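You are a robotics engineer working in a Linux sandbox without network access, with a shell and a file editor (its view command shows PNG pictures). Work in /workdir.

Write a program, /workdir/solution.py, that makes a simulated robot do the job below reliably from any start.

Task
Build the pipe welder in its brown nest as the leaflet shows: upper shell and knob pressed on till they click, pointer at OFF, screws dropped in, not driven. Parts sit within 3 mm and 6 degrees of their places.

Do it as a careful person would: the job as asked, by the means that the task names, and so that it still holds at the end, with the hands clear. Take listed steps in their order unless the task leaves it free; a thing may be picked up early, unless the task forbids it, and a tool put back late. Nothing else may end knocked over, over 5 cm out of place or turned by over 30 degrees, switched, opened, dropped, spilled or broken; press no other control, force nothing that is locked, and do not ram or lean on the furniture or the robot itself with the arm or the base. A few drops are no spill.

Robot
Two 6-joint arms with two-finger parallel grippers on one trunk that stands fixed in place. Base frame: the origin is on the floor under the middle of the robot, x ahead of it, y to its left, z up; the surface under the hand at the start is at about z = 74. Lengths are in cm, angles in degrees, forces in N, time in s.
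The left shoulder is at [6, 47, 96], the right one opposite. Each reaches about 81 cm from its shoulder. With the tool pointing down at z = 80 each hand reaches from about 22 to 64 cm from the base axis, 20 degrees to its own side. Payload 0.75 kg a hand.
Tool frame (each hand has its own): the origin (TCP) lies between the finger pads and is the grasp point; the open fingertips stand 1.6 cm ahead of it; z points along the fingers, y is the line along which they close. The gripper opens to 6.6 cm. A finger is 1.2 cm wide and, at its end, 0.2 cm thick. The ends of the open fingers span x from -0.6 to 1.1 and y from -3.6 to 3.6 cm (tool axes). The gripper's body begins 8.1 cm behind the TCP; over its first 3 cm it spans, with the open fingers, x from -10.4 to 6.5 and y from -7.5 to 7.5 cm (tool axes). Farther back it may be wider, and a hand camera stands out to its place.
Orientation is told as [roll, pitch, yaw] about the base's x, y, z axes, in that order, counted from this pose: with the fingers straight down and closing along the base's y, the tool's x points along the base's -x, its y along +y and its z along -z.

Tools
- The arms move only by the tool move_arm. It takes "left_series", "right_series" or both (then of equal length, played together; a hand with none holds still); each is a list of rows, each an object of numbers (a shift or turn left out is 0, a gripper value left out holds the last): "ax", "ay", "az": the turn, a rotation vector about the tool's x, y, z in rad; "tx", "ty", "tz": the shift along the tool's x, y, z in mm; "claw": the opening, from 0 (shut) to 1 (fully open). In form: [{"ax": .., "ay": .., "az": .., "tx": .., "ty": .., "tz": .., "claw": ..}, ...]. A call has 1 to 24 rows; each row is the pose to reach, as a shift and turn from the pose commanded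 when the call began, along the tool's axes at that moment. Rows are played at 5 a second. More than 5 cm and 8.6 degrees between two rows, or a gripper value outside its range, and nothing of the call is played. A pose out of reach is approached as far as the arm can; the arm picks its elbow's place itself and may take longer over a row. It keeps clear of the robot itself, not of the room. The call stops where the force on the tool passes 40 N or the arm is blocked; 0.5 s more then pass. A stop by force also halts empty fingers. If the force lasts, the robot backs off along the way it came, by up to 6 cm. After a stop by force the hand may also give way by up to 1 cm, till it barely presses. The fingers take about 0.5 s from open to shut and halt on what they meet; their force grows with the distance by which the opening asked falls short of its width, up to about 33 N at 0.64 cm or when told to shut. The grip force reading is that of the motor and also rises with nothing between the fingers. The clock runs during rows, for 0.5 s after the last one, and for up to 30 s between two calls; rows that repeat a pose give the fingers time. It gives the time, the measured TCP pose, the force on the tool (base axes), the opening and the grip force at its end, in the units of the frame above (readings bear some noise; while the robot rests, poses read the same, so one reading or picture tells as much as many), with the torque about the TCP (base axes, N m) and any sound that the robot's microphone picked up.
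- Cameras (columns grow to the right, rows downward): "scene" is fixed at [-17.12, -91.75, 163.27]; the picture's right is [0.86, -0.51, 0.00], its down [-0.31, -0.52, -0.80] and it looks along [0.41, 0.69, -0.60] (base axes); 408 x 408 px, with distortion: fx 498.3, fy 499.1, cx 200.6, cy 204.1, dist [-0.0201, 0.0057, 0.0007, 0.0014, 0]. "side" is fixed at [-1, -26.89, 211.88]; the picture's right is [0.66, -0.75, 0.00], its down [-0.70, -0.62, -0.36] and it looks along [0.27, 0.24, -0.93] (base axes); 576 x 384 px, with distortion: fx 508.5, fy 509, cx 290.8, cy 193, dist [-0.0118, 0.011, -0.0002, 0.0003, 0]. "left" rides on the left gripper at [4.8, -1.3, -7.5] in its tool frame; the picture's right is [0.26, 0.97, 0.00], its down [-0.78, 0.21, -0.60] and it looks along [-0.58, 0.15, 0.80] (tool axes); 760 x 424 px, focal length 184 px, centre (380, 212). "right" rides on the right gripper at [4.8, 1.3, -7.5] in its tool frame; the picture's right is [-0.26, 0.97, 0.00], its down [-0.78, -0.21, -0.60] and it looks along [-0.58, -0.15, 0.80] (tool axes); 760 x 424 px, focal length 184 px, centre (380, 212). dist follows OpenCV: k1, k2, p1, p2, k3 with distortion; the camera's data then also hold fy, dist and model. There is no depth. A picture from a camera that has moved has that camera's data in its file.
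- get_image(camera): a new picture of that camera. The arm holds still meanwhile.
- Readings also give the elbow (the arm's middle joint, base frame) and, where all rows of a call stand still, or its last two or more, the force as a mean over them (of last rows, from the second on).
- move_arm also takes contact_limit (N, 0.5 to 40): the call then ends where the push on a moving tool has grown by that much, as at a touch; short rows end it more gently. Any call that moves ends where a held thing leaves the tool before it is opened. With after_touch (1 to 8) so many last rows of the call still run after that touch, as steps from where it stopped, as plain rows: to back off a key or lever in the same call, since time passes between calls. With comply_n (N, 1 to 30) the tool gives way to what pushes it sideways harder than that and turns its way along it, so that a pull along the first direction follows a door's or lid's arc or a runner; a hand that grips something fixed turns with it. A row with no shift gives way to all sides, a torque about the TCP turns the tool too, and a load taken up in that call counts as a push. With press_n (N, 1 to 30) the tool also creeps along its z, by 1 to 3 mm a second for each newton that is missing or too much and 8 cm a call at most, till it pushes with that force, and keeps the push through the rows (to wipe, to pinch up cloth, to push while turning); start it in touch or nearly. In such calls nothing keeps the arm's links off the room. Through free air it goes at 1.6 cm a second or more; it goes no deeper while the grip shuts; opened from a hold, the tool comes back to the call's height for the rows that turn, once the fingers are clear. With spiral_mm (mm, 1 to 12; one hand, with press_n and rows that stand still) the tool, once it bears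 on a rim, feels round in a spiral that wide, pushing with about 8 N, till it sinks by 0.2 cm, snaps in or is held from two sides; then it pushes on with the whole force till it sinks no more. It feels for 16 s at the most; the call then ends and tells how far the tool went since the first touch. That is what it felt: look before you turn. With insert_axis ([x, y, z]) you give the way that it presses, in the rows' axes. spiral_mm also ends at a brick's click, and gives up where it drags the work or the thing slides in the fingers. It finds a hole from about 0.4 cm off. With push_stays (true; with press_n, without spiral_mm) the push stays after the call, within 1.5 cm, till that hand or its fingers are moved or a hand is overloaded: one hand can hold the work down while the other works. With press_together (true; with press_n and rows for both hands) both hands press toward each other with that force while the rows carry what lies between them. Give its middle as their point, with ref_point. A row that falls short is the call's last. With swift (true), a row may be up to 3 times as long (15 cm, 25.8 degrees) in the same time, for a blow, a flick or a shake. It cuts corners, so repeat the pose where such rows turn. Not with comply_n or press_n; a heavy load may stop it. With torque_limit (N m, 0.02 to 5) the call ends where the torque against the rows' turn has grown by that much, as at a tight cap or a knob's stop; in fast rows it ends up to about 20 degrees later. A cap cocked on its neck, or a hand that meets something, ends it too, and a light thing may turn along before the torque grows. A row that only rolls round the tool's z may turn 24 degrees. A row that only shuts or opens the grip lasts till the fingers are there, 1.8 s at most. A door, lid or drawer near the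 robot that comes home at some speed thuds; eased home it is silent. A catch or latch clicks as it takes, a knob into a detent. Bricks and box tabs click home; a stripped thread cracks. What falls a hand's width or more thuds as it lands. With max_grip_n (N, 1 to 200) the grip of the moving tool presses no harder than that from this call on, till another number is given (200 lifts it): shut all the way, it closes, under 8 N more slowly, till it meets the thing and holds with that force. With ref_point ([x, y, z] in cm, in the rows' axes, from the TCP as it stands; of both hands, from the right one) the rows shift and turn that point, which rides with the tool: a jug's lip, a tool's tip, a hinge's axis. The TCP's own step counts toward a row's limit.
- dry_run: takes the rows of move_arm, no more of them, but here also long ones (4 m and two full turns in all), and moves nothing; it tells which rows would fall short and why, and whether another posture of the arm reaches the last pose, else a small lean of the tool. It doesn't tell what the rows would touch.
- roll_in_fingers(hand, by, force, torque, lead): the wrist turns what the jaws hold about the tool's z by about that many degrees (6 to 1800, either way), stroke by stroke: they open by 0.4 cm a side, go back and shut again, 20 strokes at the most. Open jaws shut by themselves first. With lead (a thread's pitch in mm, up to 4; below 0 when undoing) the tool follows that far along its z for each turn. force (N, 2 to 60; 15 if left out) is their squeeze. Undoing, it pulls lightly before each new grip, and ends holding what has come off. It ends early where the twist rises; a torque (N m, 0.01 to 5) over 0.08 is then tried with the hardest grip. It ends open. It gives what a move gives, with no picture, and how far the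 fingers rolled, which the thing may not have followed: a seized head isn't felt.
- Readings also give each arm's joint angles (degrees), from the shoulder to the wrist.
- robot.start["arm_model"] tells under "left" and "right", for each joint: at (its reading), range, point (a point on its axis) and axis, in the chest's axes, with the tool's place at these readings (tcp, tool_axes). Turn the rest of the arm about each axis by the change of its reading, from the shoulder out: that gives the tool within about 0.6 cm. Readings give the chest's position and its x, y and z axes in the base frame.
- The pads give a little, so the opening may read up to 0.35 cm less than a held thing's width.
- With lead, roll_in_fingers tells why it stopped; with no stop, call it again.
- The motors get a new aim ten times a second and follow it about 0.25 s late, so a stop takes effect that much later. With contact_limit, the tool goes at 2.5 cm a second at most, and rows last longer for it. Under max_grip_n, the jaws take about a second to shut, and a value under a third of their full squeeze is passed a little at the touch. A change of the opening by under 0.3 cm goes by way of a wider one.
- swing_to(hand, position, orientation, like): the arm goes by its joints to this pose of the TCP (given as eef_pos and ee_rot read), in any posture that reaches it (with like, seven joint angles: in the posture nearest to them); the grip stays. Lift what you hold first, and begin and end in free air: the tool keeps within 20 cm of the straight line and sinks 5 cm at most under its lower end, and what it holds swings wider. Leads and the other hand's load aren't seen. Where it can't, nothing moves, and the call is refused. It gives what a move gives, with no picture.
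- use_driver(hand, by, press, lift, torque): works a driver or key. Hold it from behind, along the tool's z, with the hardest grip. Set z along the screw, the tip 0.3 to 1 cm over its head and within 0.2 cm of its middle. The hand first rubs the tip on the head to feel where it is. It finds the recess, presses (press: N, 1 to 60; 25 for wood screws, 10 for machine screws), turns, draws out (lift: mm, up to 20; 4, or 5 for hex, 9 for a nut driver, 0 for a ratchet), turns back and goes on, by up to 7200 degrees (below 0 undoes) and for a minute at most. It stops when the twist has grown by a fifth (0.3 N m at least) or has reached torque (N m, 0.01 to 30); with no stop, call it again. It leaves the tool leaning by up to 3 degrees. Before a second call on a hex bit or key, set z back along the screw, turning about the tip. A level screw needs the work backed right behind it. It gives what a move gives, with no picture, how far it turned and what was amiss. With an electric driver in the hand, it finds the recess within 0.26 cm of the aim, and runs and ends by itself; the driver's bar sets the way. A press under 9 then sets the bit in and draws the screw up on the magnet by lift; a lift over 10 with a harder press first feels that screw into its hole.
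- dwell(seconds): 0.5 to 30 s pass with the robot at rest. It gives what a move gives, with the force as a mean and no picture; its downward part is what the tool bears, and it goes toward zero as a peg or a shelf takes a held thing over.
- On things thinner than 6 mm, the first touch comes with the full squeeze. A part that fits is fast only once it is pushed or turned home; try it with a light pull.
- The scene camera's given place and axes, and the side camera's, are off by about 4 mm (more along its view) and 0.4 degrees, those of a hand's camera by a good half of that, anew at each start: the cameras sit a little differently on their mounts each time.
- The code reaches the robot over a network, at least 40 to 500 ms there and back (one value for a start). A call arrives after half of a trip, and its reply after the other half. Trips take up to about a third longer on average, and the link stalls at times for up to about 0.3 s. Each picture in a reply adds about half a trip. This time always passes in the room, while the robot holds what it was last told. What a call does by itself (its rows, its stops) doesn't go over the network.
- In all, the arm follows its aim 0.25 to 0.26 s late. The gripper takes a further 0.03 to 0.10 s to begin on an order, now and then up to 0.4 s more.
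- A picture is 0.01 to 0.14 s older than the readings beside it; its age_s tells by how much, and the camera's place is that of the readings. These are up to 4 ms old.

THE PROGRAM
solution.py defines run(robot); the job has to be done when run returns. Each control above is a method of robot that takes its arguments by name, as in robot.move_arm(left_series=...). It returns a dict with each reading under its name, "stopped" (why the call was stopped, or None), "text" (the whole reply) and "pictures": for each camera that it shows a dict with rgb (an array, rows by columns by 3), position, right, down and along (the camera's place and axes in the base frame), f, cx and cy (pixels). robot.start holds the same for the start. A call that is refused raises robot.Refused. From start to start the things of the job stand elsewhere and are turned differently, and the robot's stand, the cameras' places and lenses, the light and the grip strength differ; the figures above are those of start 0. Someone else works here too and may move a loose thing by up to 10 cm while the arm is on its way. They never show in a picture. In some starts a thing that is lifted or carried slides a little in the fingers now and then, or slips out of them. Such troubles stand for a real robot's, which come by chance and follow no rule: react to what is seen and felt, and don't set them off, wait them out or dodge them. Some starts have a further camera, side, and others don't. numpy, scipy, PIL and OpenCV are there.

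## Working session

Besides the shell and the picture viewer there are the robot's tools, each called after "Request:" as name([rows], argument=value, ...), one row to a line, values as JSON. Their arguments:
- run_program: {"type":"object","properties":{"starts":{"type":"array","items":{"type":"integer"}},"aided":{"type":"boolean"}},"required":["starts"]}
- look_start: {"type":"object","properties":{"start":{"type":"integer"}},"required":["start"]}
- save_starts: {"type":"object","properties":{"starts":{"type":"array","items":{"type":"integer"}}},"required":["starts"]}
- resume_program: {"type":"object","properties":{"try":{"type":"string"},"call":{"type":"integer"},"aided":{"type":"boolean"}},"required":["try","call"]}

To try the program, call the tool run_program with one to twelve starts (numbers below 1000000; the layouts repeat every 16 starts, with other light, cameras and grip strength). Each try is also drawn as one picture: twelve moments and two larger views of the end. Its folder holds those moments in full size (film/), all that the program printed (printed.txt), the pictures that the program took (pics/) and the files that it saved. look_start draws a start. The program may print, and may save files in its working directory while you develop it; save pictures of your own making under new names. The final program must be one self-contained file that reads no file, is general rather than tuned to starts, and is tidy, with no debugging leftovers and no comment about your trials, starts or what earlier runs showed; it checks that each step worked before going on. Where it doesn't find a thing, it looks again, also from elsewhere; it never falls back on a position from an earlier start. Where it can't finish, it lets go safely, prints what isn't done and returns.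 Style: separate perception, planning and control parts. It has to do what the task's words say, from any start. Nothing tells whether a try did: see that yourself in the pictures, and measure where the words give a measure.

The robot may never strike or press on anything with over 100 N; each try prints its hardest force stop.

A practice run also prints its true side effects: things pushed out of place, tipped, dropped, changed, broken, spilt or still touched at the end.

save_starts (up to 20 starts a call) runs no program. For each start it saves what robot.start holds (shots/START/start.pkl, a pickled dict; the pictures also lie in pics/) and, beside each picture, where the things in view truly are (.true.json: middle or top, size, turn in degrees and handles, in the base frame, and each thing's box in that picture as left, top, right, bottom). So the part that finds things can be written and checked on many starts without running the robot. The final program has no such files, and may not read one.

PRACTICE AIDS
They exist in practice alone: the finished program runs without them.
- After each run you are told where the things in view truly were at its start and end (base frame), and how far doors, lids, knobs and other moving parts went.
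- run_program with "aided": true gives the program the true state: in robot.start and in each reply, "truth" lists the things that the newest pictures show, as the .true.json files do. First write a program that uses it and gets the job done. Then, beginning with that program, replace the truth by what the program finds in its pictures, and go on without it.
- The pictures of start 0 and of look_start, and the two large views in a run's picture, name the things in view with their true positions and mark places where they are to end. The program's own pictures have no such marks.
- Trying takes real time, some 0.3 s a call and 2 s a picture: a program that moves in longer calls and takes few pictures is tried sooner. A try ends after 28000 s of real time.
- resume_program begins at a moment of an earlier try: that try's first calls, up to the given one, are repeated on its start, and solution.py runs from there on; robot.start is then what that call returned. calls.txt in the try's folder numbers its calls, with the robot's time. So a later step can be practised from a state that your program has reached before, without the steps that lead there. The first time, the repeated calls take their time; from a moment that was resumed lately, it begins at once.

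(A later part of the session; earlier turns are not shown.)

```bash
cd /workdir; cat src/db_evidence.py
```

```text
def mismatch(rgb, colour, dimmest, brightest, palest, tolerance):
    """How badly pixels fit a colour, from 0 to 1, when that may show dimmer, brighter or paler."""
    colour = np.asarray(colour, np.float32)
    level, own_level = rgb.mean(-1), colour.mean(-1) + 1e-3
    tint, own_tint = rgb - level[..., None], colour - own_level[..., None]
    strength = np.einsum("...k,...k->...", own_tint, own_tint) + 1e-3
    light = np.clip(level / own_level, dimmest, brightest)
    share = np.clip(np.einsum("...k,...k->...", tint, own_tint) / strength, palest * light, 1.15 * light)
    tint = tint - share[..., None] * own_tint
    spread = 4 + tolerance * (0.1 * level + light * np.sqrt(strength))
    misses = np.einsum("...k,...k->...", tint, tint) / spread ** 2 + ((level - light * own_level) / (4 + 0.04 * level)) ** 2
    return np.minimum(misses / 9, 1)


def tint_of(rgb):
    return np.ptp(rgb, axis=-1) / (rgb.max(-1) + 20)


class Evidence:
    """A view with its light evened out, and how little each of its pixels looks like the bare ground."""

    def __init__(self, view, ground):
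        self.view = view
        expected, walls = ground.picture(view)
        known = expected.any(2)
        self.valid = (view.hidden == 0) & (view.on_level(view.pixels(), BENCH_Z)[..., 0] > BENCH_NEAR_EDGE)
        expected = np.where(known[..., None], cv2.GaussianBlur(expected, (0, 0), 0.7), np.float32(BENCH))
        rgb = cv2.GaussianBlur(view.rgb.astype(np.float32), (0, 0), 0.6)
        sample = (known & self.valid)[::4, ::4]
        if sample.any():
            rgb /= np.median((rgb / (expected + 1))[::4, ::4][sample], axis=0) + 0.01
        ratio = rgb[::4, ::4].mean(2) / (expected[::4, ::4].mean(2) + 1)
        weight = sample * (1 - mismatch(rgb[::4, ::4], expected[::4, ::4], 0.5, 1.4, 0.6, 0.1)) + np.float32(0.02)
        light = cv2.GaussianBlur(weight * np.where(weight > 0.1, ratio, 1), (0, 0), 5) / cv2.GaussianBlur(weight, (0, 0), 5)
        rgb /= cv2.resize(light, rgb.shape[1::-1])[..., None]
        dimmest = 0.8 - 0.55 * cv2.dilate(walls.astype(np.uint8), np.ones((7, 7), np.uint8)).astype(np.float32)
        surprise = np.min([mismatch(rgb, np.roll(expected, shift, (0, 1)), dimmest, 1.05, 0.72, 0.1)
                           for shift in ((0, 0), (1, 1), (1, -1), (-1, 1), (-1, -1))], 0)
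        self.rgb, self.surprise = rgb.astype(np.float16), np.where(known, surprise, 0.6).astype(np.float16)

    def hide(self, solid, margin):
        self.valid &= self.view.mask(solid, margin) == 0

    def gain(self, where, colour):
        """How much better than the ground a part's colour explains some pixels, from -1 to 1."""
        rgb = self.rgb[where].astype(np.float32)
        misses = mismatch(rgb, colour, 0.6, 1.25 + 30 / np.mean(colour), 0.45, 0.17)
        return (self.surprise[where] - PART_HANDICAP - (1 - PART_HANDICAP) * misses) * self.valid[where]

    def worth(self, points):
        """The pixels of some points, and how well the view shows them."""
        view = self.view
        pixels, sight = view.project(points), view.eye - points
        columns, rows = np.moveaxis(np.clip(np.rint(pixels), 0, view.size - 1).astype(int), -1, 0)
        distance = np.linalg.norm(sight, axis=-1)
        shown = view.usable(pixels) & self.valid[rows, columns] & (view.local(points)[..., 2] > 2)
        return (rows, columns), shown * (sight[..., 2].clip(0) / distance * 20 / distance) ** 2


PART_HANDICAP = 0.12
LOOK_ALIKE = ["lamp keeper", "rocker switch", "mains inlet", "pointer knob"]


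class Patch:
    """The piece of a view round a point, against which poses of parts are scored by their colours."""

    def __init__(self, evidence, point, radius):
        self.evidence, self.view = evidence, evidence.view
        depth = self.view.local(point)[2]
        self.pixel_area = depth ** 3 / length(point - self.view.eye) / self.view.focal.prod()
        corners = self.view.project(point + radius * np.array(list(itertools.product((-1, 1), (-1, 1), (-0.4, 0.6)))))
        self.low, self.high = (np.clip(edge, 0, self.view.size).astype(int) for edge in (corners.min(0), corners.max(0)))
        self._gains = {}

    def gains(self, colour):
        if colour not in self._gains:
            window = np.s_[self.low[1]:self.high[1], self.low[0]:self.high[0]]
            self._gains[colour] = np.pad(self.evidence.gain(window, colour), 1)
        return self._gains[colour]

    def scores(self, solid, shifts, others=None, samples=500):
        """For each shift of a solid, the area that it explains better than the ground; and its area in view."""
        view = self.view
        corners = view.project(solid.corners())
        low, high = np.maximum(corners.min(0), self.low), np.minimum(corners.max(0), self.high)
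        if (high <= low).any():
            return np.zeros(len(shifts)), 0.0
        stride = max(0.7, np.sqrt((high - low).prod() / samples))
        pixels = np.stack(np.meshgrid(*[np.arange(a + stride / 2, b, stride) for a, b in zip(low, high)]), -1).reshape(-1, 2)
        faces, _ = cast(solid if others is None else solid + others, view.eye, view.rays(pixels))
        own = (faces >= 0) & (faces < len(solid.faces))
        pixels, faces = pixels[own], faces[own]
        centre = solid.corners().mean(0)
        moves = view.project(centre + shifts) - view.project(centre) - self.low + 1
        colours = solid.colours[faces] * np.where(solid.normals[faces, 2:] > 0.5, 1.0, 0.6)
        totals = np.zeros(len(shifts))
        for colour in set(map(tuple, colours)):
            gains = self.gains(colour)
            cells = np.clip(np.rint(pixels[(colours == colour).all(1), None] + moves), 0, np.array(gains.shape[::-1]) - 1)
            totals += gains[cells[..., 1].astype(int), cells[..., 0].astype(int)].sum(0)
        area = stride ** 2 * self.pixel_area
        return totals * area, view.usable(pixels).sum() * area

    def red_area(self, point, radius):
        """The area of red within a radius of a point that the ground doesn't account for."""
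        window = np.s_[self.low[1]:self.high[1], self.low[0]:self.high[0]]
        rgb = self.evidence.rgb[window].astype(np.float32)
        red = rgb[..., 0] - rgb[..., 1:].max(-1) > 0.22 * rgb.sum(-1) + 8
        rows, columns = np.nonzero(red & (self.evidence.surprise[window] > 0.5))
        offsets = np.c_[columns, rows] + self.low - self.view.project(point)
        return self.pixel_area * np.sum(np.sum(offsets ** 2, 1) * self.pixel_area < radius ** 2)

    def grey_share(self, point):
        """The greatest share of grey that the ground doesn't account for, on a disc as big as a screw's head."""
        ray, steps = unit(point - self.view.eye), np.arange(-0.4, 0.41, 0.05)
        across = unit(np.cross(ray, UP))
        pixels = self.view.project(point + steps[:, None, None] * np.cross(ray, across) + steps[:, None] * across)
        rgb, surprise = (cv2.remap(layer.astype(np.float32), pixels.astype(np.float32), None, cv2.INTER_LINEAR)
                         for layer in (self.evidence.rgb, self.evidence.surprise))
        grey = np.clip((0.42 - tint_of(rgb)) / 0.2, 0, 1) * (rgb.max(2) > 70) * np.clip(surprise / 0.25, 0, 1)
        radii = np.hypot(*np.meshgrid(steps, steps))
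        return cv2.filter2D(grey, -1, (radii < 0.21) / np.sum(radii < 0.21))[radii < 0.16].max()


def grid_of_shifts(reach, step):
    steps = np.arange(-round(reach / step), round(reach / step) + 1) * step
    return np.array([(x, y, 0) for x in steps for y in steps])


class Finding:
    """A pose of a part. quality is the share of its area that its colours explain; score weighs in its edges."""

    def __init__(self, name, fit, explained, area, likelihood):
        self.name, self.fit, self.place, self.area = name, fit, fit.place, area
        self.quality = explained / max(area, 0.1)
        self.score = likelihood * (max(explained, 0) + 0.15 * area) * fit.credit
        self.plausible = self.score > max(0.13 * area, 0.15 * KINDS[name].footprint)


class Spot:
    """A point on the bench where something lies, with the views that show it best."""

    def __init__(self, point, evidences, ground, backdrop, radius, count=3):
        self.point, self.ground, self.backdrop = point, ground, backdrop
        ring = point + np.r_[[(0, 0, 0)], np.c_[circle(0, 0, 0.45 * radius, 6), np.ones(6)]]
        worths = [(evidence.worth(ring)[1], evidence) for evidence in evidences]
        worths = sorted([(worth.mean() * (worth > 0).mean() ** 2, evidence) for worth, evidence in worths],
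                        key=lambda item: -item[0])
        self.patches = [Patch(evidence, point, 1.6 * radius) for worth, evidence in worths[:count]
                        if worth > 0.12 * worths[0][0]]

    def best_shift(self, kind, place, shifts, samples=500, others=None):
        totals, areas = zip(*[patch.scores(kind.shape.moved(place), shifts, others, samples) for patch in self.patches])
        totals = np.mean(totals, 0)
        return float(totals.max()), shifted(place, shifts[totals.argmax()]), float(np.mean(areas))

    def rest(self, kind, rotation, point, bias=(0, 0, 0)):
        return settle(kind, shifted(rotation, point - apply(rotation, kind.middle)), self.ground, np.asarray(bias))

    def identify(self, name):
        """The pose of a part that explains the spot best."""
        kind = KINDS[name]
        wide, fine = (grid_of_shifts(4.0, 0.5), grid_of_shifts(0.6, 0.2)) if kind.big else (
            grid_of_shifts(1.2, 0.2), grid_of_shifts(0.3, 0.1))
        rough = []
        for number, (side, turns) in enumerate(kind.sides()):
            for yaw in np.arange(0, 360 / turns, 12 if kind.big else 20):
                rotation = turn("z", yaw) @ side
                flat = shifted(rotation, self.point - apply(rotation, kind.middle))
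                flat = shifted(flat, (self.point[2] - SPOT_HEIGHT - apply(flat, kind.skin)[:, 2].min()) * UP)
                score, place, _ = self.best_shift(kind, flat, wide, 300)
                rough.append((score * likelihood_of(side), number, rotation, apply(place, kind.middle)))
        rough.sort(key=lambda item: -item[0])
        kept = [item for rank, item in enumerate(rough) if item[0] > 0.6 * rough[0][0] and
                sum(other[1] == item[1] for other in rough[:rank]) < (2 if item[1] else 6)][:12] or rough[:1]
        findings = []
        for _, number, rotation, point in kept:
            starts = []
            for bias in np.r_[[(0, 0, 0)], np.c_[circle(0, 0, 0.25 * kind.radius, 4), np.zeros(4)]]:
                place = self.rest(kind, rotation, point, bias)
                if all(angle_between(place, other) > 4 for other in starts):
                    starts.append(place)
            place = max((self.best_shift(kind, start, fine) for start in starts), key=lambda item: item[0])[1]
            findings.append(self.refine(name, place, angle_between(place, rotation) > 1.5, likelihood_of(rotation)))
        best = max(findings, key=lambda finding: finding.score)
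        return self.pointed(best) if name == "pointer knob" else best

    def pointed(self, knob):
        """A finding of the knob, turned if need be so that its white stripe lies where the views show one."""
        if lean_of(knob.place) > 30:
            return knob
        marks = np.array([(x, y, 1.6) for y in (0, -0.26, 0.26) for x in np.linspace(0.35, 0.95, 5)])
        yaws, stripes = np.arange(-180, 180, 3), 0.0
        points = np.array([apply(knob.place @ turn("z", yaw), marks) for yaw in yaws])
        for patch in self.patches:
            pixels = patch.view.project(points)
            levels = patch.view.colours(pixels).mean(2).reshape(-1, 3, 5).mean(2)
            stripes = stripes + (levels[:, 0] - levels[:, 1:].max(1)) * patch.view.usable(pixels).all(1)
        yaw = yaws[np.argmax(stripes)]
        note("stripe", yaw, stripes.max() / len(self.patches), stripes[np.abs((yaws - yaw + 180) % 360 - 180) > 30].max() / len(self.patches), found=(yaw, stripes.max() / len(self.patches), stripes[np.abs((yaws - yaw + 180) % 360 - 180) > 30].max() / len(self.patches)))
        if abs(yaw) > 12 and np.max(stripes) > 20 * len(self.patches):
            knob.place = self.refine(knob.name, knob.place @ turn("z", yaw), lean_of(knob.place) > 1.5).place
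        return knob

    def refine(self, name, place, tipped, likelihood=1.0):
        kind = KINDS[name]
        loose = (4 if kind.big else 8) if tipped else 0.7
        prior = carried(belief([0.4, 0.4, 0.15 if tipped else 0.04], [loose, loose, 10]),
                        place[:3, 3] - apply(place, kind.middle))
        fit = Fit([patch.view for patch in self.patches], kind.shape, place, prior, self.backdrop,
                  (10, 6, 3, 2) if kind.big else (4, 3, 2), 5.0 if kind.big else 2.5)
        score, _, area = self.best_shift(kind, fit.place, np.zeros((1, 3)), 1500)
        if name in LOOK_ALIKE:
            red = np.mean([patch.red_area(apply(fit.place, kind.middle), 1.3) for patch in self.patches])
            likelihood *= np.interp(red, (0.01, 0.06), (0.85, 1.4) if name == "rocker switch" else (1.0, 0.7))
        return Finding(name, fit, score, area, likelihood)

    def standing(self, name, place):
        """The pose of a part that should stand in its seat or its holder, but may lean or have stuck on the way."""
        kind = KINDS[name]
        middle, floor = apply(place, kind.middle), apply(place, kind.skin)[:, 2].min()
        foot = middle * [1, 1, 0] + (floor + 0.5) * UP
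        angles = (25, 45) if kind.screw else (4, 9) if kind.big else (11, 22, 33)
        ways = [((0, 0), lift) for lift in (0.45, 0.9)] + list(itertools.product(
            np.vstack([circle(0, 0, angle, 8) for angle in angles]), (1.1, 1.75) if kind.screw else (0.0, 0.45, 0.9)))
        rough = []
        for lean, lift in ways:
            tipped = pose(foot, spin(np.radians([*lean, 0]))) @ pose(-foot) @ place
            tipped = shifted(tipped, (floor + lift - apply(tipped, kind.skin)[:, 2].min()) * UP)
            rough.append(self.best_shift(kind, tipped, grid_of_shifts(0.1, 0.1), 300, self.backdrop))
        findings = [self._stood(name, place, 0.1, 2.0, 1.0)] + [
            self._stood(name, start, 0.12, 4.0, 0.6 if kind.screw else 0.78)
            for _, start, _ in sorted(rough, key=lambda item: -item[0])[:4]]
        best = max(findings, key=lambda found: (kind.screw and found.plausible, found.score))
        return self.pointed(best) if name == "pointer knob" else best

    def _stood(self, name, start, shift, turning, likelihood):
        """The finding of a standing part near a pose, give or take a shift and a turn."""
        kind = KINDS[name]
        prior = carried(belief(shift, turning), start[:3, 3] - apply(start, kind.middle))
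        fit = Fit([patch.view for patch in self.patches], kind.shape, start, prior, self.backdrop,
                  (6, 4, 3, 2) if kind.big else (4, 3, 2), 3.0 if kind.big else 2.0)
        score, _, area = self.best_shift(kind, fit.place, np.zeros((1, 3)), 1500, self.backdrop)
        found = Finding(name, fit, score, area, likelihood)
        found.score = likelihood * fit.support * (1.5 + found.quality)
        found.plausible = fit.support + 0.4 * max(found.quality, 0) > 0.27
        if kind.screw:
            head = apply(start, 2.6 * UP)
            shares = [patch.grey_share(head) for patch in self.patches if patch.evidence.worth(head[None])[1][0] > 0]
            found.plausible = fit.support > 0.17 and sum(shares) > 0.55 * len(shares)
            note("share", np.array(shares), fit.support, found.score, lean_of(start), start[2, 3])
        return found


SPOT_HEIGHT = 0.6


def likelihood_of(side):
    """Parts mostly stand upright, and seldom on their heads."""
    return float(np.interp(lean_of(side), (0, 90, 180), (1.0, 0.88, 0.7)))


class Stock:
    """Finds the loose parts in some views."""

    CELL = 0.25

    def __init__(self, scene, views, names):
        fixed = [(BENCH_TOP + STATION).moved(scene.station)] + scene.solids(without=names)
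        self.scene, self.ground = scene, Relief(scene.station, fixed)
        self.backdrop = join([BENCH_TOP.moved(scene.station), PLATES.moved(scene.station)])
        self.evidences = [Evidence(view, self.ground) for view in views]
        self.hide((LEAFLET + block(-21.5, 21.5, 4, 20, 0, 0.3, WHITE)).moved(scene.leaflet), 5)
        x, y = np.meshgrid(np.arange(-58, 48, self.CELL), np.arange(-21, 38, self.CELL))
        self.points = apply(scene.station, np.stack([x, y, 0 * x], -1))
        below = self.ground.height(self.points.reshape(-1, 3), 0.0)[0].reshape(x.shape)
        self.points[..., 2] += cv2.morphologyEx(below, cv2.MORPH_OPEN, np.ones((11, 11), np.uint8)) + SPOT_HEIGHT

    def hide(self, solid, margin=3):
        for evidence in self.evidences:
            evidence.hide(solid, margin)

    def chart(self, colours):
        """For each point of the bench, how clearly the views show one of some colours there."""
        total, weight = np.zeros(self.points.shape[:2]), 0.05
        for evidence in self.evidences:
            (rows, columns), worth = evidence.worth(self.points)
            odd = (evidence.surprise[rows, columns] > 0.15) & (worth > 0)
            where = rows[odd], columns[odd]
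            total[odd] += worth[odd] * np.max([evidence.gain(where, shade * np.array(colour)).clip(0)
                                               for colour in colours for shade in (1.0, 0.6)], 0)
            weight = weight + worth
        return total / weight

    def peaks(self, name, count, near=None, reach=0.0):
        """The points at which a part's colours show best."""
        kind = KINDS[name]
        chart = cv2.GaussianBlur(self.chart(kind.colours), (0, 0), 0.28 * kind.radius / self.CELL)
        if near is not None:
            chart[np.linalg.norm(self.points - near, axis=2) > reach] = 0
        found = []
        while len(found) < count and chart.max() > (0.02 if not found else max(0.02, 0.12 * found[0][0])):
            point = self.points[np.unravel_index(chart.argmax(), chart.shape)]
            found.append((chart.max(), point))
            chart[np.linalg.norm(self.points - point, axis=2) < 1.1 * kind.radius] = 0
        return found

    def spot(self, point, radius):
        return Spot(point, self.evidences, self.ground, self.backdrop, radius)

    def assign(self, names, near=None, reach=0.0, expected=None):
        """The findings that share out the spots among some parts so as to explain the most. One may be expected."""
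        points, findings = [], {}
        for row, name in enumerate(names):
            radius = KINDS[name].radius
            for _, point in self.peaks(name, 2 if KINDS[name].big else 4, near, reach):
                finding = self.spot(point, radius).identify(name)
                middle = apply(finding.place, KINDS[name].middle)
                column = next((k for k, other in enumerate(points) if length((other - middle)[:2]) < 0.8 * radius), len(points))
                points[column:column + 1] = points[column:column + 1] or [middle]
                if finding.plausible and finding.score > getattr(findings.get((row, column)), "score", 0):
                    findings[row, column] = finding
        scores = np.zeros((len(names), len(points)))
        for cell, finding in findings.items():
            scores[cell] = finding.score * (1.3 if finding.name == expected else 1.0)
        return {names[row]: findings[row, column] for row, column in zip(*linear_sum_assignment(-scores))
                if (row, column) in findings}

    def take(self, names, near=None, reach=0.0):
        """Finds some parts, the big ones first."""
        found = self.assign([name for name in names if KINDS[name].big], near, reach)
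        for finding in found.values():
            self.hide(KINDS[finding.name].shape.moved(finding.place))
        return {**found, **self.assign([name for name in names if not KINDS[name].big], near, reach)}
```

```bash
cd /workdir; cat src/dc_screw.py
```

```text
class RodSight:
    """A thin held part in some pictures. The fingers hide most of its edges, so it is found by its two ends,
    which stay put in the pictures while the ground moves.

    head and end tell how far its upper and lower ends lie from where they are expected, across the picture
    and up along the part. place is its expected pose in the last view.
    """

    STEP = 0.025
    HEAD = PIVOT = np.array([0.0, 0.0, 2.56])

    def __init__(self, views, place):
        self.views, self.place = views, place
        ray = unit(apply(place, self.HEAD / 2) - views[-1].eye)
        across = unit(np.cross(place[:3, 2], ray))
        self.axes = np.array([across, np.cross(ray, across)])
        self.slant = float(place[:3, 2] @ self.axes[1])
        self.head, self.end = np.zeros((2, 2))
        self.head_noise = self.end_noise = 1.0

    def _colours(self, point, offsets):
        pixels = self.views[-1].project(apply(self.place, point) + offsets @ self.axes)
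        return np.array([view.colours(pixels) for view in self.views])

    def pose(self, slide, swing, closing):
        """The part's likeliest pose, if it may have slid and its tip swung by so much since it was last measured."""
        pivot = apply(self.place, self.PIVOT)
        information = belief(slide, np.degrees(swing / self.PIVOT[2])) + np.outer(*[np.r_[closing, 0, 0, 0] / 0.02] * 2)
        pull = np.zeros(6)
        for point, offset, noise in ((self.HEAD, self.head, self.head_noise), (np.zeros(3), self.end, self.end_noise)):
            rows = np.c_[self.axes, np.cross(apply(self.place, point) - pivot, self.axes)] / noise
            information, pull = information + rows.T @ rows, pull + rows.T @ offset / noise
        return nudged(self.place @ pose(self.PIVOT), np.linalg.solve(information, pull)) @ pose(-self.PIVOT)


class ScrewSight(RodSight):
    """A held screw. Its shank shows as a band of one colour, unlike what lies to either side of it.

    sunk: how much of it a hole hides. clarity: how sharply the band ends.
    """

    CONTRASTS = np.array([[0.12, 0.12, 0.12], [0.7, -0.7, 0], [0.45, 0.45, -0.9]])

    def __init__(self, views, place, sunk=0.0):
        super().__init__(views, place)
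        span = (self.HEAD[2] - sunk) * self.slant
        rises, sides = np.arange(max(span - 0.6, 0.3), -1.0, -self.STEP), np.arange(-0.7, 0.71, self.STEP)
        middles = np.stack(np.broadcast_arrays(sides[:, None] * (1 - rises / max(span, 0.7)), rises), -1)
        votes = self._votes(sunk * UP, middles, (rises > 0.15) & (rises < 0.8))
        scores = np.cumsum(votes, 1) * self.STEP - 0.4 * rises ** 2 - 1.0 * sides[:, None] ** 2
        side, end = np.unravel_index(scores.argmax(), scores.shape)
        self.end = middles[side, end] - [0, 0.04]
        self.clarity = float(votes[side, max(end - 12, 0):end + 1].mean() - votes[side, end:end + 12].mean())
        self.end_noise = 0.05 / np.clip(self.clarity, 0.1, 0.9) ** 1.5

    def _votes(self, origin, middles, shank):
        """For points on some lines from the head, how much more they look like its shank than like the ground."""
        left, *inner, right = (self._colours(origin, middles + [side, 0]) @ self.CONTRASTS.T
                               for side in (-0.25, -0.06, 0, 0.06, 0.25))
        inner, between = np.mean(inner, 0), right - left
        spread = np.sum(between ** 2, -1)
        ground = left + np.clip(np.sum((inner - left) * between, -1) / (spread + 1), 0.1, 0.9)[..., None] * between
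        own = np.median(inner[:, :, shank], (0, 2))[:, None]
        contrast = own - ground
        strength = np.sum(contrast ** 2, -1)
        share = np.clip(np.sum((inner - ground) * contrast, -1) / (strength + 1), 0, 1)
        grey = np.interp(np.linalg.norm(own[..., 1:], axis=-1) / (own[..., 0] + 5), (0.8, 1.8), (1, 0))
        return ((2 * share * grey - 1) * strength / (strength + 200 + 0.15 * spread)).mean(0)


class StemSight(RodSight):
    """A held indicator. Its ends are where its hue stops."""

    HEAD, PIVOT = np.array([0.0, 0.0, 2.8]), np.array([0.0, 0.0, 1.95])

    def __init__(self, views, place, kind):
        super().__init__(views, place)
        extent = (apply(place, kind.shape.corners()) - apply(place, self.PIVOT)) @ self.axes[1]
        rises = np.arange(extent.min() - 1.0, extent.max() + 0.6, self.STEP)
        offsets = np.stack(np.broadcast_arrays(np.array([-0.12, 0, 0.12])[:, None], rises), -1)
        colours, channel = self._colours(self.PIVOT, offsets), int(np.argmax(kind.colours[0]))
        rest = np.delete(colours, channel, -1).max(-1) * (1.25 if channel == 0 else 1.0)
        hue = (colours[..., channel] - rest) / (colours.sum(-1) + 40)
        hue = hue.max(1).min(0)
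        own = np.median(hue[np.abs(rises) < 0.2])
        if own > 0.06:
            votes = np.clip(hue / own - 0.55, -0.25, 0.25) * self.STEP
            sums = np.cumsum(votes)
            head = rises[(sums - 0.1 * (rises - extent.max()) ** 2).argmax()] - extent.max() + 0.04
            end = rises[(sums + 0.05 * (rises - extent.min()) ** 2).argmin()] - extent.min() - 0.13
            if abs(end) > 0.2:
                self.head, self.end, self.head_noise, self.end_noise = np.array([0, head]), np.array([0, end]), 0.15, 0.08


class Litter(Stock):
    """Finds a fallen screw. It shows as a short grey streak, unlike the ground round it, with one end thicker.

    PATTERN: points along and across the screw from its middle, and how much a streak counts at each.
    """

    CELL = 0.125
    PATTERN = np.array([(along, 0, 0.1) for along in np.linspace(-1.15, 1.25, 10)]
                       + [(along, side, -0.04) for along in np.linspace(-1.2, 0.6, 6) for side in (-0.36, 0.36)]
                       + [(along, side, 0.03) for along in (1.12, 1.28) for side in (-0.17, 0.17)]
                       + [(along, side, -0.06) for along in (-1.15, -0.95) for side in (-0.22, 0.22)]
                       + [(along, 0, -0.1) for along in (-2.0, -1.7, -1.5, 1.55, 1.75, 2.0)]
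                       + [(1.2, side, -0.04) for side in (-0.5, 0.5)])

    def __init__(self, scene, views, name):
        super().__init__(scene, views, [name])
        self.hide(join([LABEL.moved(scene.seat("upper shell"))] + [
            KINDS[other].shape.moved(scene.places[other]) for other in scene.seated if KINDS[other].weight]), 1)
        self.kind, self.streaks = KINDS[name], [self._streaks(evidence) for evidence in self.evidences]
        level, highest = (self.ground.height(self.points.reshape(-1, 3), margin)[0].reshape(self.points.shape[:2])
                          for margin in (0.0, 0.7))
        self.points[..., 2] = scene.station[2, 3] + level + 0.22
        brink = apply(inverse(scene.station), self.points)[..., 1] < BENCH_EDGE
        self.uneven = np.clip(2 * (highest - cv2.erode(level, np.ones((9, 9), np.uint8)) + brink) - 0.3, 0, 1)

    @staticmethod
    def _streaks(evidence):
        """How much each pixel looks like a thin grey thing."""
        rgb = evidence.rgb.clip(0, 255).astype(np.uint8)
        own, ground = rgb.astype(np.float32), cv2.medianBlur(rgb, 15).astype(np.float32)
        tint, ground_tint = tint_of(own), tint_of(ground)
        brighter = (own - ground).mean(2) / (ground.mean(2) + 20)
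        contrast = np.hypot(np.maximum(brighter / 0.22, -brighter / 0.7),
                            (ground_tint - tint).clip(0) / (0.008 + 0.4 * ground_tint))
        grey = np.clip((0.12 + 0.9 * ground_tint - tint) / 0.1, 0, 1) * np.clip((own.max(2) - 45) / 25, 0, 1)
        return contrast.clip(0, 1) * grey * np.clip(0.6 + 10 * evidence.surprise.astype(np.float32), 0, 1)

    def _seen(self, points):
        """How clearly the views show a streak at some points."""
        total, weight = 0.0, 0.1
        for evidence, streaks in zip(self.evidences, self.streaks):
            worth, pixels = evidence.worth(points)[1], evidence.view.project(points).astype(np.float32)
            total, weight = total + worth * cv2.remap(streaks, pixels, None, cv2.INTER_LINEAR), weight + worth
        return total / weight

    def _improve(self, flat):
        """The best score and pose near a guess: a screw's middle, and the yaw and the slope toward its head."""
        guess, changes = flat, np.array(list(itertools.product((0, -1, 1), repeat=5))) * [0.15, 0.15, 0.2, 0.12, 0.18]
        for step in (1, 1, 0.6, 0.6, 0.35, 0.35, 0.2):
            guesses = guess + step * changes
            axes = Rotation.from_euler("yz", guesses[:, [4, 3]] * [-1, 1]).as_matrix().transpose(0, 2, 1)
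            scores = self._seen(guesses[:, None, :3] + self.PATTERN[:, :2] @ axes[:, :2]) @ self.PATTERN[:, 2]
            scores -= np.abs(guesses - flat) @ [0, 0, 0.15, 0, 0.12] + (guesses[:, 2] < flat[2] - 0.07)
            guess = guesses[scores.argmax()]
        if (np.abs(guess - flat)[[2, 4]] < 0.2).all():
            guess[[2, 4]] = flat[[2, 4]]
        place = flat_pose(*guess[:3], np.degrees(guess[3])) @ turn("y", 90 - np.degrees(guess[4]))
        return scores.max(), place @ pose(-self.kind.middle)

    def find(self, near, reach):
        """The pose of the screw within reach of a point, or None."""
        inside = np.linalg.norm((self.points - near)[..., :2], axis=2) < reach
        if not inside.any() or not self.evidences:
            return None
        window = tuple(np.s_[max(cells.min() - 17, 0):cells.max() + 18] for cells in np.nonzero(inside))
        points, uneven, yaws, scores = self.points[window], self.uneven[window], np.arange(0, 360, 10), []
        chart = self._seen(points).astype(np.float32)
        for yaw in yaws:
            kernel = np.zeros((35, 35), np.float32)
            cells = np.rint(self.PATTERN[:, :2] @ turn("z", -yaw)[:2, :2] / self.CELL).astype(int) + 17
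            np.add.at(kernel, (cells[:, 1], cells[:, 0]), self.PATTERN[:, 2])
            scores.append(cv2.filter2D(chart, -1, kernel))
        best = np.where(inside[window], np.max(scores, 0) - 0.12 * uneven, -1)
        yaws, found = yaws[np.argmax(scores, 0)] + yaw_of(self.scene.station), []
        while len(found) < 10 and best.max() > -1:
            cell = np.unravel_index(best.argmax(), best.shape)
            for flip in (0, 180):
                score, place = self._improve(np.r_[points[cell], np.radians(yaws[cell] + flip), 0.05])
                found.append((score - 0.2 * uneven[cell], place))
            best[np.linalg.norm((points - points[cell])[..., :2], axis=2) < 1.5] = -1
        score, place = max(found, key=lambda item: item[0])
        note("litter", score, apply(inverse(self.scene.station), apply(place, self.kind.middle)), lean_of(place), found=found)
        return place if score > 0.5 else None
```

```bash
cd /workdir; cat src/i_look.py; cat src/k_run.py
```

```text
# ======================================================================================
# The job: looking round
# ======================================================================================

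CRUISE = BENCH_Z + 8.0
PARKED = {"left": flat_pose(28, 45, 100, -5) @ DOWN, "right": flat_pose(28, -45, 100, 5) @ DOWN}
OUTER_SIDE = {"left": -1, "right": 1}
ROUNDS = {"left": [(-12, -11), (-27, -11), (-42, -11), (-42, 3), (-28, 10), (-13, 8)],
          "right": [(5, -11), (20, -11), (35, -11), (35, 3), (20, 3), (4, 3), (4, 15), (19, 16), (35, 15), (31, 26)]}


class Lookout:
    """Takes the hands' cameras round, and keeps the scene up to date."""

    def __init__(self, robot):
        self.robot, self.sounds = robot, []
        self.arms = [Arm(robot, side, self.sounds) for side in ("left", "right")]
        self.scene, self.active = None, None

    def use(self, arm):
        """Parks the other arm."""
        for other in self.arms:
            if other is not arm and self.active is not arm:
                self.park(other)
        self.active = arm

    def park(self, arm):
        if length((arm.tool - PARKED[arm.side])[:3, 3]) > 4:
            arm.travel(PARKED[arm.side], cruise=CRUISE + 3)

    def look(self, arm, load=None):
        """A view from a hand's camera, placed by the station."""
        picture, view = arm.look()
        if load is None and arm.camera.mount_views < 4 and arm.gap > 1:
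            arm.camera.learn_mount(picture, arm.gap)
            view = arm.camera.view(picture, arm.gap)
        view.bare = view.hidden
        if load is not None:
            view.cover(load.kind.shape.moved(view.tool @ load.held), 5)
        scene = self.scene
        others = join([BENCH_TOP.moved(scene.station)] + scene.solids([load.name] if load else []))
        fit = arm.camera.locate(view, STATION, scene.station, others)
        view.placed = fit.support > 0.4
        note("look", arm.side, "%.2f" % fit.support, fit.count, difference(arm.calibration.tool(view.joints), view.tool))
        return view

    def visit(self, arm, point, distance, slope=0.14, spun=0.0, gap=FULL_GAP):
        """A list with the view of a point from a distance; it is empty if the arm can't get there."""
        tool = Judge(self.scene.relief()).vantage(arm, point, distance, slope, spun, gap)
        if tool is None:
            return []
        self.use(arm)
        arm.travel(tool, gap, CRUISE)
        return [self.look(arm)]

    def find_station(self):
        """Finds the station with the fixed cameras, or else with those of the hands."""
        pictures = self.robot.start["pictures"]
        fixed = [camera for camera in pictures if camera not in OUTER_SIDE]
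        station, match = find_station([pictures[camera] for camera in fixed])
        if match < 0.25:
            for arm in self.arms:
                self.park(arm)
            station, match = find_station([self.robot.get_image(camera=camera)["pictures"][camera] for camera in pictures])
        if match < 0.15:
            raise Mishap("the nest isn't in sight")
        self.scene = Scene(station)

    def calibrate(self, arm):
        """Shows a hand's camera the station from several sides."""
        side = OUTER_SIDE[arm.side]
        arm.camera.learn_mount(self.robot.start["pictures"][arm.side], arm.gap)
        for attempt in range(3):
            views = []
            for x, y, distance, spun, gap in ((9, 0, 28, 0, FULL_GAP), (9, -2, 21, 50, 4), (18, 0, 18, -50, 2.5),
                                              (9, 2, 17, -100 * side, 1.5)):
                point = apply(self.scene.station, [side * x, y - 3 * attempt, 1])
                views += self.visit(arm, point, distance, spun=spun + 20 * attempt, gap=gap)
            if sum(view.placed for view in views) >= 3:
                return views
            arm.calibration.forget()
        raise Mishap("the %s camera doesn't make out the station" % arm.side)

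    def make_round(self, arm, points):
        return [view for x, y in points
                for view in self.visit(arm, apply(self.scene.station, [x, y, 1]), 21, spun=25 * OUTER_SIDE[arm.side])]

    def prepare(self):
        """Finds the station, the leaflet and the parts."""
        self.find_station()
        views = []
        for arm in self.arms:
            views += self.calibrate(arm) + self.make_round(arm, ROUNDS[arm.side][:6])
        self.scene.leaflet = find_leaflet(views, self.scene.station)
        views += self.make_round(self.arms[1], ROUNDS["right"][6:])
        self.take_stock(views, self.scene.loose())

    def take_stock(self, views, names, near=None, reach=0.0):
        found = Stock(self.scene, views, names).take(names, near, reach) if views else {}
        for name, finding in found.items():
            note("found", name, "sc %.1f q %.2f sup %.2f" % (finding.score, finding.quality, finding.fit.support), apply(inverse(self.scene.station), apply(finding.place, KINDS[name].middle)), "yaw %.0f lean %.0f" % (yaw_of(finding.place), lean_of(finding.place)), fit=finding.fit)
            self.scene.places[name] = finding.place
        return found

    def arms_near(self, point):
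        """Both arms, the handier one first."""
        return sorted(self.arms, key=lambda arm: length(point - arm.chain.shoulder) - 8 * (arm is self.active))

    def inspect(self, name):
        """Looks closely at where a part was last seen. Tells whether it is there."""
        scene, kind, point = self.scene, KINDS[name], self.scene.middle(name)
        views = []
        for arm in self.arms_near(point):
            for spun in () if views else sorted((-45, 45), key=lambda angle: abs(angle - arm.joints[5])):
                views += self.visit(arm, point, 19 if kind.big else 14, 0.3 if kind.big else 0.5, spun)
        if not views:
            return False
        standing = next((self.standing(name, views, place) for place in scene.stands(name)
                         if length(apply(place, kind.middle) - point) < 3), None)
        if kind.screw and not (standing and standing.plausible):
            return self.find_in(name, views, point, 2.5)
        if kind.screw:
            scene.places[name] = standing.place
            return True
        names = [other for other in LOOK_ALIKE if other in scene.loose()] if name in LOOK_ALIKE else [name]
        found = Stock(scene, views, names).assign(names, point, 0.6 * kind.radius + 1, name)
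        for other, finding in found.items():
            note("close", other, "sc %.1f q %.2f sup %.2f" % (finding.score, finding.quality, finding.fit.support), difference(scene.places.get(other, pose()), finding.place), "lean %.0f" % lean_of(finding.place), fit=finding.fit)
            scene.places[other] = finding.place
        if standing and standing.plausible and (name not in found or standing.fit.support > 0.7 * found[name].fit.support):
            scene.places[name] = standing.place
            return True
        return name in found

    def find_in(self, name, views, near=None, reach=np.inf):
        """Looks for a part that lies about in some views, within reach of a point. Tells whether it was found."""
        scene = self.scene
        if not KINDS[name].screw:
            names = [other for other in scene.loose()
                     if near is None or other not in scene.places or length(scene.middle(other) - near) < reach]
            return name in self.take_stock(views, names, near, reach)
        place = Litter(scene, views, name).find(scene.station[:3, 3] if near is None else near, reach)
        if place is not None:
            scene.places[name] = place
        return place is not None

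    def search(self, name, near):
        """Looks for a part round a point, then all over the bench. Tells whether it was found."""
        self.scene.places.pop(name, None)
        if near is not None:
            x, y, _ = apply(inverse(self.scene.station), near)
            points = [(x, y)] + [(np.clip(x + dx, -48, 40), np.clip(y + dy, -13, 26)) for dx, dy in circle(0, 0, 8, 4)]
            if self.find_in(name, self.make_round(self.arms_near(near)[0], points), near, 16):
                return True
        return self.find_in(name, [view for arm in self.arms for view in self.make_round(arm, ROUNDS[arm.side])])

    def locate(self, name, handled):
        """Makes sure of a part's pose. Tells whether it was found."""
        scene, kind = self.scene, KINDS[name]
        if not handled and scene.at_home(name):
            return True
        near = scene.middle(name) if name in scene.places else None
        if near is not None and self.inspect(name):
            return True
        for place in scene.stands(name) if handled else ():
            if near is None or length(apply(place, kind.middle) - near) > 3:
                scene.places[name] = place
                if self.inspect(name):
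                    return True
        return any(self.search(name, point) and self.inspect(name) for point in (near, None))

    def measure(self, name, views, place, shift, turning, expected=None):
        """The fit of a part near a pose, give or take a shift and a turn."""
        kind = KINDS[name]
        middle = apply(place, kind.middle)
        prior = carried(belief(shift, turning), place[:3, 3] - middle)
        reach = int(np.clip(np.max(shift) * 25, 4, 10))
        fit = Fit(views, kind.shape, place, prior, self.scene.backdrop([name], middle), (reach, max(3, reach // 2), 3, 2),
                  3.0 if kind.big else 2.0, expected)
        note("measure", name, "%.2f" % fit.support, fit.count, difference(place, fit.place), fit=fit)
        return fit

    def spot(self, name, views, place):
        """What some views show round a pose of a part, set against all else that is there."""
        kind, scene = KINDS[name], self.scene
        ground = Relief(scene.station, [(BENCH_TOP + STATION).moved(scene.station)] + scene.solids([name]))
        middle = apply(place, kind.middle)
        return Spot(middle, [Evidence(view, ground) for view in views], ground, scene.backdrop([name], middle),
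                    kind.radius + 0.3)

    def standing(self, name, views, place):
        """The finding of a part in or over one of its stands, or None if the views don't show that place."""
        spot = self.spot(name, views, place)
        found = spot.standing(name, place) if spot.patches else None
        note("standing", name, *(["sc %.1f q %.2f sup %.2f" % (found.score, found.quality, found.fit.support), difference(place, found.place), found.plausible] if found else []), fit=found and found.fit)
        return found

    def shows(self, name, view, place):
        """How well a view's colours bear out a part in a pose, from -1 to 1."""
        spot = self.spot(name, [view], place)
        if not spot.patches:
            return 0.0
        explained, _, area = spot.best_shift(KINDS[name], place, np.zeros((1, 3)), 1500, spot.backdrop)
        note("shows", name, "%.2f of %.1f" % (explained / max(area, 0.1), area))
        return explained / max(area, 0.1)

    def find_shell(self, view):
        """Refines the place of what is built so far, by the shell that shows most. It has some play in its nest."""
        scene = self.scene
        name = "upper shell" if "upper shell" in scene.seated else "lower shell"
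        fit = self.measure(name, [view], scene.places[name], [0.08, 0.08, 0.04], [0.15, 0.15, 0.7],
                           scene.seat("lower shell") @ KINDS[name].seat)
        if fit.support > 0.25:
            scene.seat_part(name, fit.place)


def run(robot):
    lookout = Lookout(robot)
    try:
        lookout.prepare()
    except Mishap as mishap:
        print("Nothing is built:", mishap)
        return
    worker, steps = Worker(lookout), list(KINDS)
    while steps and worker.install(steps[0]):
        steps.pop(0)
    worker.withdraw()
    print("Not done: " + ", ".join(steps) if steps else "The pipe welder is built.")
```

```bash
cd /workdir; sed -n 1,330p src/j_work.py
```

```text
# ======================================================================================
# The job: handling the parts
# ======================================================================================

SCREW_SQUEEZE = 12.0
SCREW_GAP = 1.6
TOUCH = 4.5
HARDEST_PRESS = 13.0
ATTEMPTS = 10


class Load:
    """A part in a hand. held is its pose in the tool's frame, goal the pose that it is to take.

    pinch: the part's point between the fingertips. twist: the turn about its axis with which it is set down.
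    """

    def __init__(self, name, move, held):
        self.name, self.kind, self.move, self.arm = name, KINDS[name], move, move.arm
        self.held, self.pinch, self.support = held, apply(inverse(held), TIP), 0.0
        self.goal, self.twist, self.views, self.tries, self.mishaps = move.goal, pose(), [], 0, 0
        self.least_gap = max(self.arm.gap - 0.4, self.arm.gap / 2)

    def refine(self, view, scene):
        """Finds the part's pose in the tool's frame anew, as it may have slid or turned."""
        self.check_hold()
        if self.kind.stem and self.tries:
            self._refine_by_ends(view)
        elif not self.kind.stem:
            self._refine_by_edges(view, scene.backdrop([self.name], apply(view.tool, TIP)))

    def _refine_by_ends(self, view):
        self.views = self.views[-1:] + [view]
        if len(self.views) == 2:
            sight = StemSight(self.views, view.tool @ self.held, self.kind)
            note("rod", self.arm.gap, sight.head, sight.end, sight.end_noise, screw=sight)
            self.held = inverse(view.tool) @ sight.pose(0.06, 0.2, view.tool[:3, 1])

    def _refine_by_edges(self, view, others):
        """One picture hardly tells depth, so a pose leaves the last one only by turning, or by sliding one way."""
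        def fit_from(pitch=0, x=0, z=0, doubts=(0.05, 3.0, 0.05)):
            start, expected = (view.tool @ shifted(pitched(held, pitch), (x, 0, z)) for held in (self.held, pinched))
            prior = belief([doubts[0], 0.03, doubts[2]], [1.2, doubts[1], 1.2], view.tool)
            return Fit([view], self.kind.shape, start, carried(prior, start[:3, 3] - apply(view.tool, TIP)), others,
                       (6, 4, 3, 2), 3.0 if self.kind.big else 2.0, expected)

        hidden, view.hidden = view.hidden, view.bare
        pinched = shifted(self.held, TIP - apply(self.held, self.pinch))
        fit = first = fit_from() if self.support else fit_from(doubts=(0.07, 2.0, 0.15))
        if fit.support < max(0.92 * self.support, 0.3):
            fits = [fit_from(pitch=pitch, doubts=(doubt, 5, doubt)) for size, doubt in ((7, 0.07), (16, 0.15), (28, 0.2))
                    for pitch in (-size, size)]
            fits += [fit_from(x=x, doubts=(0.2, 2, 0.04)) for x in (-0.4, 0.4)]
            fits += [fit_from(z=z, doubts=(0.04, 2, 0.2)) for z in (-0.3, 0.3, 0.7)]
            other = max(fits, key=lambda found: found.support)
            fit = other if other.support > fit.support * (1.06 if self.kind.big else 1.17) + 0.02 else fit
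        view.hidden = hidden
        note("held", self.name, "%.2f" % fit.support, fit.count, difference(self.held, inverse(view.tool) @ fit.place), "" if fit is first else "other %.2f" % first.support, fit=fit)
        self.held = inverse(view.tool) @ fit.place
        if fit is not first or not self.support:
            self.pinch = apply(inverse(self.held), TIP)
        self.support = max(fit.support, 0.95 * self.support)

    def is_held(self):
        return self.arm.gap > self.least_gap

    def check_hold(self):
        if not self.is_held():
            raise Mishap("the %s slipped out" % self.name)

    def hanging(self):
        """How far the part reaches below the fingertips."""
        return apply(self.arm.tool, TIP)[2] - apply(self.place(), self.kind.skin)[:, 2].min()

    def place(self):
        return self.arm.tool @ self.held

    def miss(self):
        return apply(self.goal, self.kind.nose) - apply(self.place(), self.kind.nose)

    def height(self):
        return -self.miss()[2]

    def bearing(self):
        """The force with which the part bears on something, friction in the joints included."""
        return self.arm.force[2] + self.kind.weight

    def entered(self):
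        return self.height() < self.kind.sure + 0.07

    def touched_at(self, height):
        """Corrects the part's depth before the camera by the height at which it met its seat's rim."""
        excess = height - self.kind.entry - 0.06 * bool(self.kind.slant)
        sight = (apply(self.held, self.kind.nose) - self.arm.camera.mount[:3, 3]) * [1, 0, 1]
        if abs(excess) < 0.35 and not self.kind.big:
            self.held = shifted(self.held, -0.6 * excess * sight / (self.arm.tool[2, :3] @ sight))
            self.pinch = apply(inverse(self.held), TIP)

    def sides(self):
        """The level directions along and across the fingers' closing; the second one flips from try to try."""
        across = unit(self.tool_at(0)[:3, 1] * [1, 1, 0])
        return across, np.cross(UP, across) * (-1) ** self.tries

    def hand(self):
        """The tool's pose in the frame of the goal."""
        return inverse(self.held)

    def tool_at(self, height):
        """The tool's pose that holds the part at a height over its goal."""
        return shifted(self.goal, height * UP) @ self.hand()

    def landing(self):
        """The pose in which the part comes down. A part without a chamfer comes with one edge first."""
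        along = self.sides()[1]
        tipping = np.r_[0.1 * along + 0.05 * UP, np.radians(self.kind.slant) * np.cross(along, UP)]
        return nudged(self.goal, tipping) if self.kind.slant else self.goal

    def lower(self, height, force, stride=0.4):
        """Goes down to a height over the goal, or till the part bears on something with a force."""
        for step in range(12):
            way = self.height() - height
            if way < 0.04 or self.bearing() > force:
                break
            self.arm.sink(min(way + 0.05, stride), 0.14)


class HeldScrew(Load):
    """A screw, held by its head. The head stays put between the fingers, but the shank may swing.

    misses: where its tip has come down in vain, counted from the hole, and how widely that rules the hole out.
    """

    CATCH = 0.11
    OFFSETS = np.array(list(itertools.product(np.arange(-0.24, 0.25, 0.03), np.arange(-0.6, 0.61, 0.03))))

    def __init__(self, name, move, held):
        super().__init__(name, move, held)
        self.misses, self.touches = [], 0

    def is_held(self):
        return self.arm.grip > 1.5 and self.arm.gap > 0.04

    def refine(self, view, scene):
        self.check_hold()
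        sight = ScrewSight([view], view.tool @ self.held)
        self.held = inverse(view.tool) @ sight.pose(0.005, 0.3, view.tool[:3, 1])
        note("rod", self.arm.gap, sight.end, sight.clarity, lean_of(self.place()), screw=sight)

    def hand(self):
        """The hand stays turned as planned, even if the screw hangs askew."""
        planned = self.move.grasp.hand
        return shifted(planned, -apply(planned @ self.held, self.kind.nose))

    def head(self):
        return apply(self.place(), RodSight.HEAD)

    def ray(self, tool):
        """The way in which the camera sees the tip with the tool in a pose, scaled to fall by one."""
        ray = tool[:3, :3] @ (self.held[:3, 3] - self.arm.camera.mount[:3, 3])
        return ray / -ray[2]

    def draw_out(self):
        """Lifts the screw out of its hole in the rack without canting it, and shakes it where it jams."""
        arm, clear = self.arm, self.head() + 1.3 * UP
        arm.rise(0.4)
        for force in (7.0, 8.0, 10.0, 13.0):
            arm.lead(apply(self.held, RodSight.HEAD), clear, 0.35, force)
            self.check_hold()
            if self.head()[2] > clear[2] - 0.3:
                return
            note("jammed", self.head() - clear, arm.force)
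            arm.sweep(*np.c_[circle(0, 0, 0.3, 6), np.zeros(6)], np.zeros(3))
        raise Mishap("the %s doesn't come out" % self.name)

    def landing(self):
        """Aims where the tip most likely finds the hole, after the misses so far.

        The flatter the camera sees it, the less sure its place is along the line of sight.
        """
        def chance(tips, holes, width=self.CATCH):
            return 0.8 * np.exp(-np.sum((tips - holes) ** 2, -1) / (2 * width ** 2))

        axes = np.array([self.sides()[0], np.cross(UP, self.sides()[0])])
        doubts = [0.09, 0.16 * np.clip(length(self.ray(self.tool_at(0))[:2]), 1, 2)]
        odds = (1 + np.sum((self.OFFSETS / doubts) ** 2, 1)) ** -2
        for miss, width in self.misses:
            odds = odds * (1 - chance(axes @ miss, self.OFFSETS, width))
        return shifted(self.goal, self.OFFSETS[(chance(self.OFFSETS[:, None], self.OFFSETS) @ odds).argmax()] @ axes)

    def entered(self):
        return self.height() < self.kind.entry - 0.4

    def come_down(self):
        """Lowers the tip into the hole, or onto the shell beside it. Returns where it arrived."""
        landing, tip = shifted(self.landing(), self.kind.entry * UP), self.held[:3, 3]
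        self.arm.home_in(shifted(landing, 0.5 * UP) @ self.hand(), tip, 0.15, 0.2, 3)
        touch = self.arm.lead(tip, landing[:3, 3] - 0.55 * UP, 0.17, TOUCH, 0.62)
        return np.r_[touch[:2], self.place()[2, 3]]

    def missed(self, touch, width=CATCH):
        """Notes a miss, and corrects how deep the screw sits by the height at which it met the shell."""
        self.misses.append((touch - self.goal[:3, 3], width))
        excess = self.height() - self.kind.entry + 0.07
        if not -0.35 < excess < 0.8:
            return touch
        self.touches = 1 if excess > 0.3 else self.touches + 1
        depth = max(excess, -0.2) / (self.touches + 0.7)
        shift = depth * self.ray(self.arm.tool)
        self.held = self.held @ pose(-depth * UP)
        self.misses = [(miss + shift, width) for miss, width in self.misses]
        return touch + shift

    def stand_over(self, tip, slack):
        """Brings the head over a point at which the tip is caught, if it is farther from there than some slack."""
        offset = (tip - self.head()) * [1, 1, 0]
        if length(offset) > slack:
            offset = offset * min(1.0, 0.8 / length(offset))
            self.arm.sweep(offset / 2, offset + 0.04 * unit(offset), offset)
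        self.held = inverse(self.arm.tool) @ pointing(self.head(), tip)

    def is_in_hole(self, view, hole):
        """Whether a view shows the shank ending at a hole, and not going down past the shell."""
        head = apply(view.tool @ self.held, RodSight.HEAD)
        sight = ScrewSight([view], pointing(head, hole), RodSight.HEAD[2] - length(head - hole))
        note("hole", sight.end, sight.clarity, self.arm.gap, state(self), screw=sight)
        return sight.clarity > 0.3 and abs(sight.end[0]) < 0.25 and -0.32 < sight.end[1] < 0.2


class Worker:
    """Picks the parts up and sets them in."""

    def __init__(self, lookout):
        self.lookout, self.scene, self.arms = lookout, lookout.scene, lookout.arms
        self.load, self.upset, self.squeeze = None, False, 15.0
        self.failed, self.tamped = [], False

    def approach(self, name, move):
        """Brings the open fingers round a part. Returns the pose that the tool should have."""
        arm, grasp, scene, kind, lookout = move.arm, move.grasp, self.scene, KINDS[name], self.lookout
        lookout.use(arm)
        scene.places[name] = move.start
        tool, judge = grasp.twisted(move.start, move.twist) @ grasp.hand, Judge(scene.relief([name]))
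        gap = SCREW_GAP if kind.screw and scene.at_home(name) else judge.opening(tool, grasp.gap(move.twist))
        rise = apply(move.start, kind.skin)[:, 2].max() - apply(tool, finger_points(gap))[:, 2].min()
        arm.travel(shifted(tool, (rise + 0.8) * UP), max(gap, 2.5), CRUISE)
        view = lookout.look(arm)
        doubt = 0.06 if scene.at_home(name) else 0.09 if view.placed else 0.2
        tipping = 0.7 if min(lean_of(move.start), abs(lean_of(move.start) - 88.5)) < 3 else 3.0
        fit = lookout.measure(name, [view], move.start, [doubt, doubt, 0.04 * tipping], [tipping, tipping, 2.5])
        if not scene.at_home(name) and fit.support < 0.35 and lookout.shows(name, view, fit.place) < 0.1:
            raise Mishap("the %s isn't where it was" % name)
        scene.places[name] = fit.place
        tool = arm.tool @ inverse(view.tool) @ grasp.twisted(fit.place, move.twist) @ grasp.hand
        if kind.screw:
            arm.home_in(shifted(tool, 0.45 * UP), across=0.15, along=0.2, tries=3, gap=gap)
            arm.lead(TIP, apply(tool, TIP) + 0.04 * UP, 0.17, TOUCH + 1)
            arm.relax()
            miss = apply(tool, TIP) - apply(arm.tool, TIP)
        else:
            miss = arm.home_in(tool, across=0.12, gap=gap, clear=np.clip(rise - 0.5, 0, 1))
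        note("near", name, gap, miss, arm.force[2])
        if length(miss[:2]) > 0.35 or miss[2] < -0.4:
            raise Mishap("the fingers don't get round the %s" % name)
        for step in range(3 if np.ptp(apply(fit.place, kind.skin)[:, 2]) < 0.7 else 0):
            if arm.force[2] < TOUCH:
                arm.sink(0.12)
        return tool

    def pick(self, name, move):
        """Takes a part up."""
        arm, grasp, kind = move.arm, move.grasp, KINDS[name]
        tool = self.approach(name, move)
        asked = np.clip(0.48 - 0.64 * SCREW_SQUEEZE / self.squeeze, 0.08, 0.2) if kind.screw else 0.0
        arm.close(asked, grasp.width > 0.6)
        held = inverse(arm.tool) @ tool @ inverse(grasp.hand)
        held = shifted(inverse(grasp.hand), (apply(held, apply(grasp.hand, TIP)) - TIP) * [1, 0, 1])
        note("grip", name, arm.gap, arm.grip, arm.force[2])
        if not max(grasp.width - 0.45, 0.62 * grasp.width if kind.screw else 0.05) < arm.gap < grasp.width + 0.3:
            raise Mishap("the fingers missed the %s" % name)
        self.squeeze = max(self.squeeze, arm.grip)
        load = (HeldScrew if kind.screw else Load)(name, move, held)
        load.twist = inverse(self.target(load)) @ move.goal
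        if kind.screw:
            load.draw_out()
            if arm.gap < 0.34:
                arm.set_gap(0)
            note("out", apply(arm.tool, TIP) - apply(tool, TIP), arm.force, arm.gap, arm.grip)
        arm.rise(2.0 if kind.screw else 3.5)
        self.load = load
        if not kind.screw:
            load.refine(self.lookout.look(arm, load), self.scene)

    def target(self, load):
        """The load's goal in the scene. Its own goal also allows for the arm's error."""
        return (self.scene.seat(load.name) if load.move.to_seat else load.move.goal) @ load.twist

    def is_reachable(self, load):
        """Whether the hand can bring a load to its goal, the way that it now sits in the fingers."""
        arm, tool = load.arm, load.tool_at(0)
        if not arm.chain.reaches(arm.chain.forward(arm.calibration.joints(tool)), 0.3):
            return False
        if angle_between(load.held, inverse(load.move.grasp.hand)) < 4:
            return True
        judge = Judge(self.scene.relief([load.name]))
        return judge.relief.room(apply(tool, BODY_POINTS), 0.2) > 0 and judge.fingers_room(tool, arm.gap, 0.0) > -0.5

    def carry(self, load, height):
        """Brings a load over its goal, or over one that looks alike if it has turned in the fingers."""
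        arm = load.arm
        for attempt in range(3):
            if not self.is_reachable(load):
                _, goal = Judge(self.scene.relief([load.name])).best(
                    arm, load.hand(), [load.goal @ twist for twist in load.kind.alike()], arm.gap, height, 0.35, 0.4)
                if goal is None:
                    break
                load.twist, load.goal = load.twist @ inverse(load.goal) @ goal, goal
            arm.travel(load.tool_at(height), None, CRUISE + load.hanging())
            self.sight(load)
            if self.is_reachable(load):
                return
        raise Mishap("the %s has turned in the fingers" % load.name)

    def sight(self, load):
        """Measures the load and its goal in one picture."""
        view = self.lookout.look(load.arm, load)
        if load.move.to_seat and self.scene.seated:
            self.lookout.find_shell(view)
        if not load.kind.screw:
            load.refine(view, self.scene)
        load.goal = load.arm.tool @ inverse(view.tool) @ self.target(load)
```

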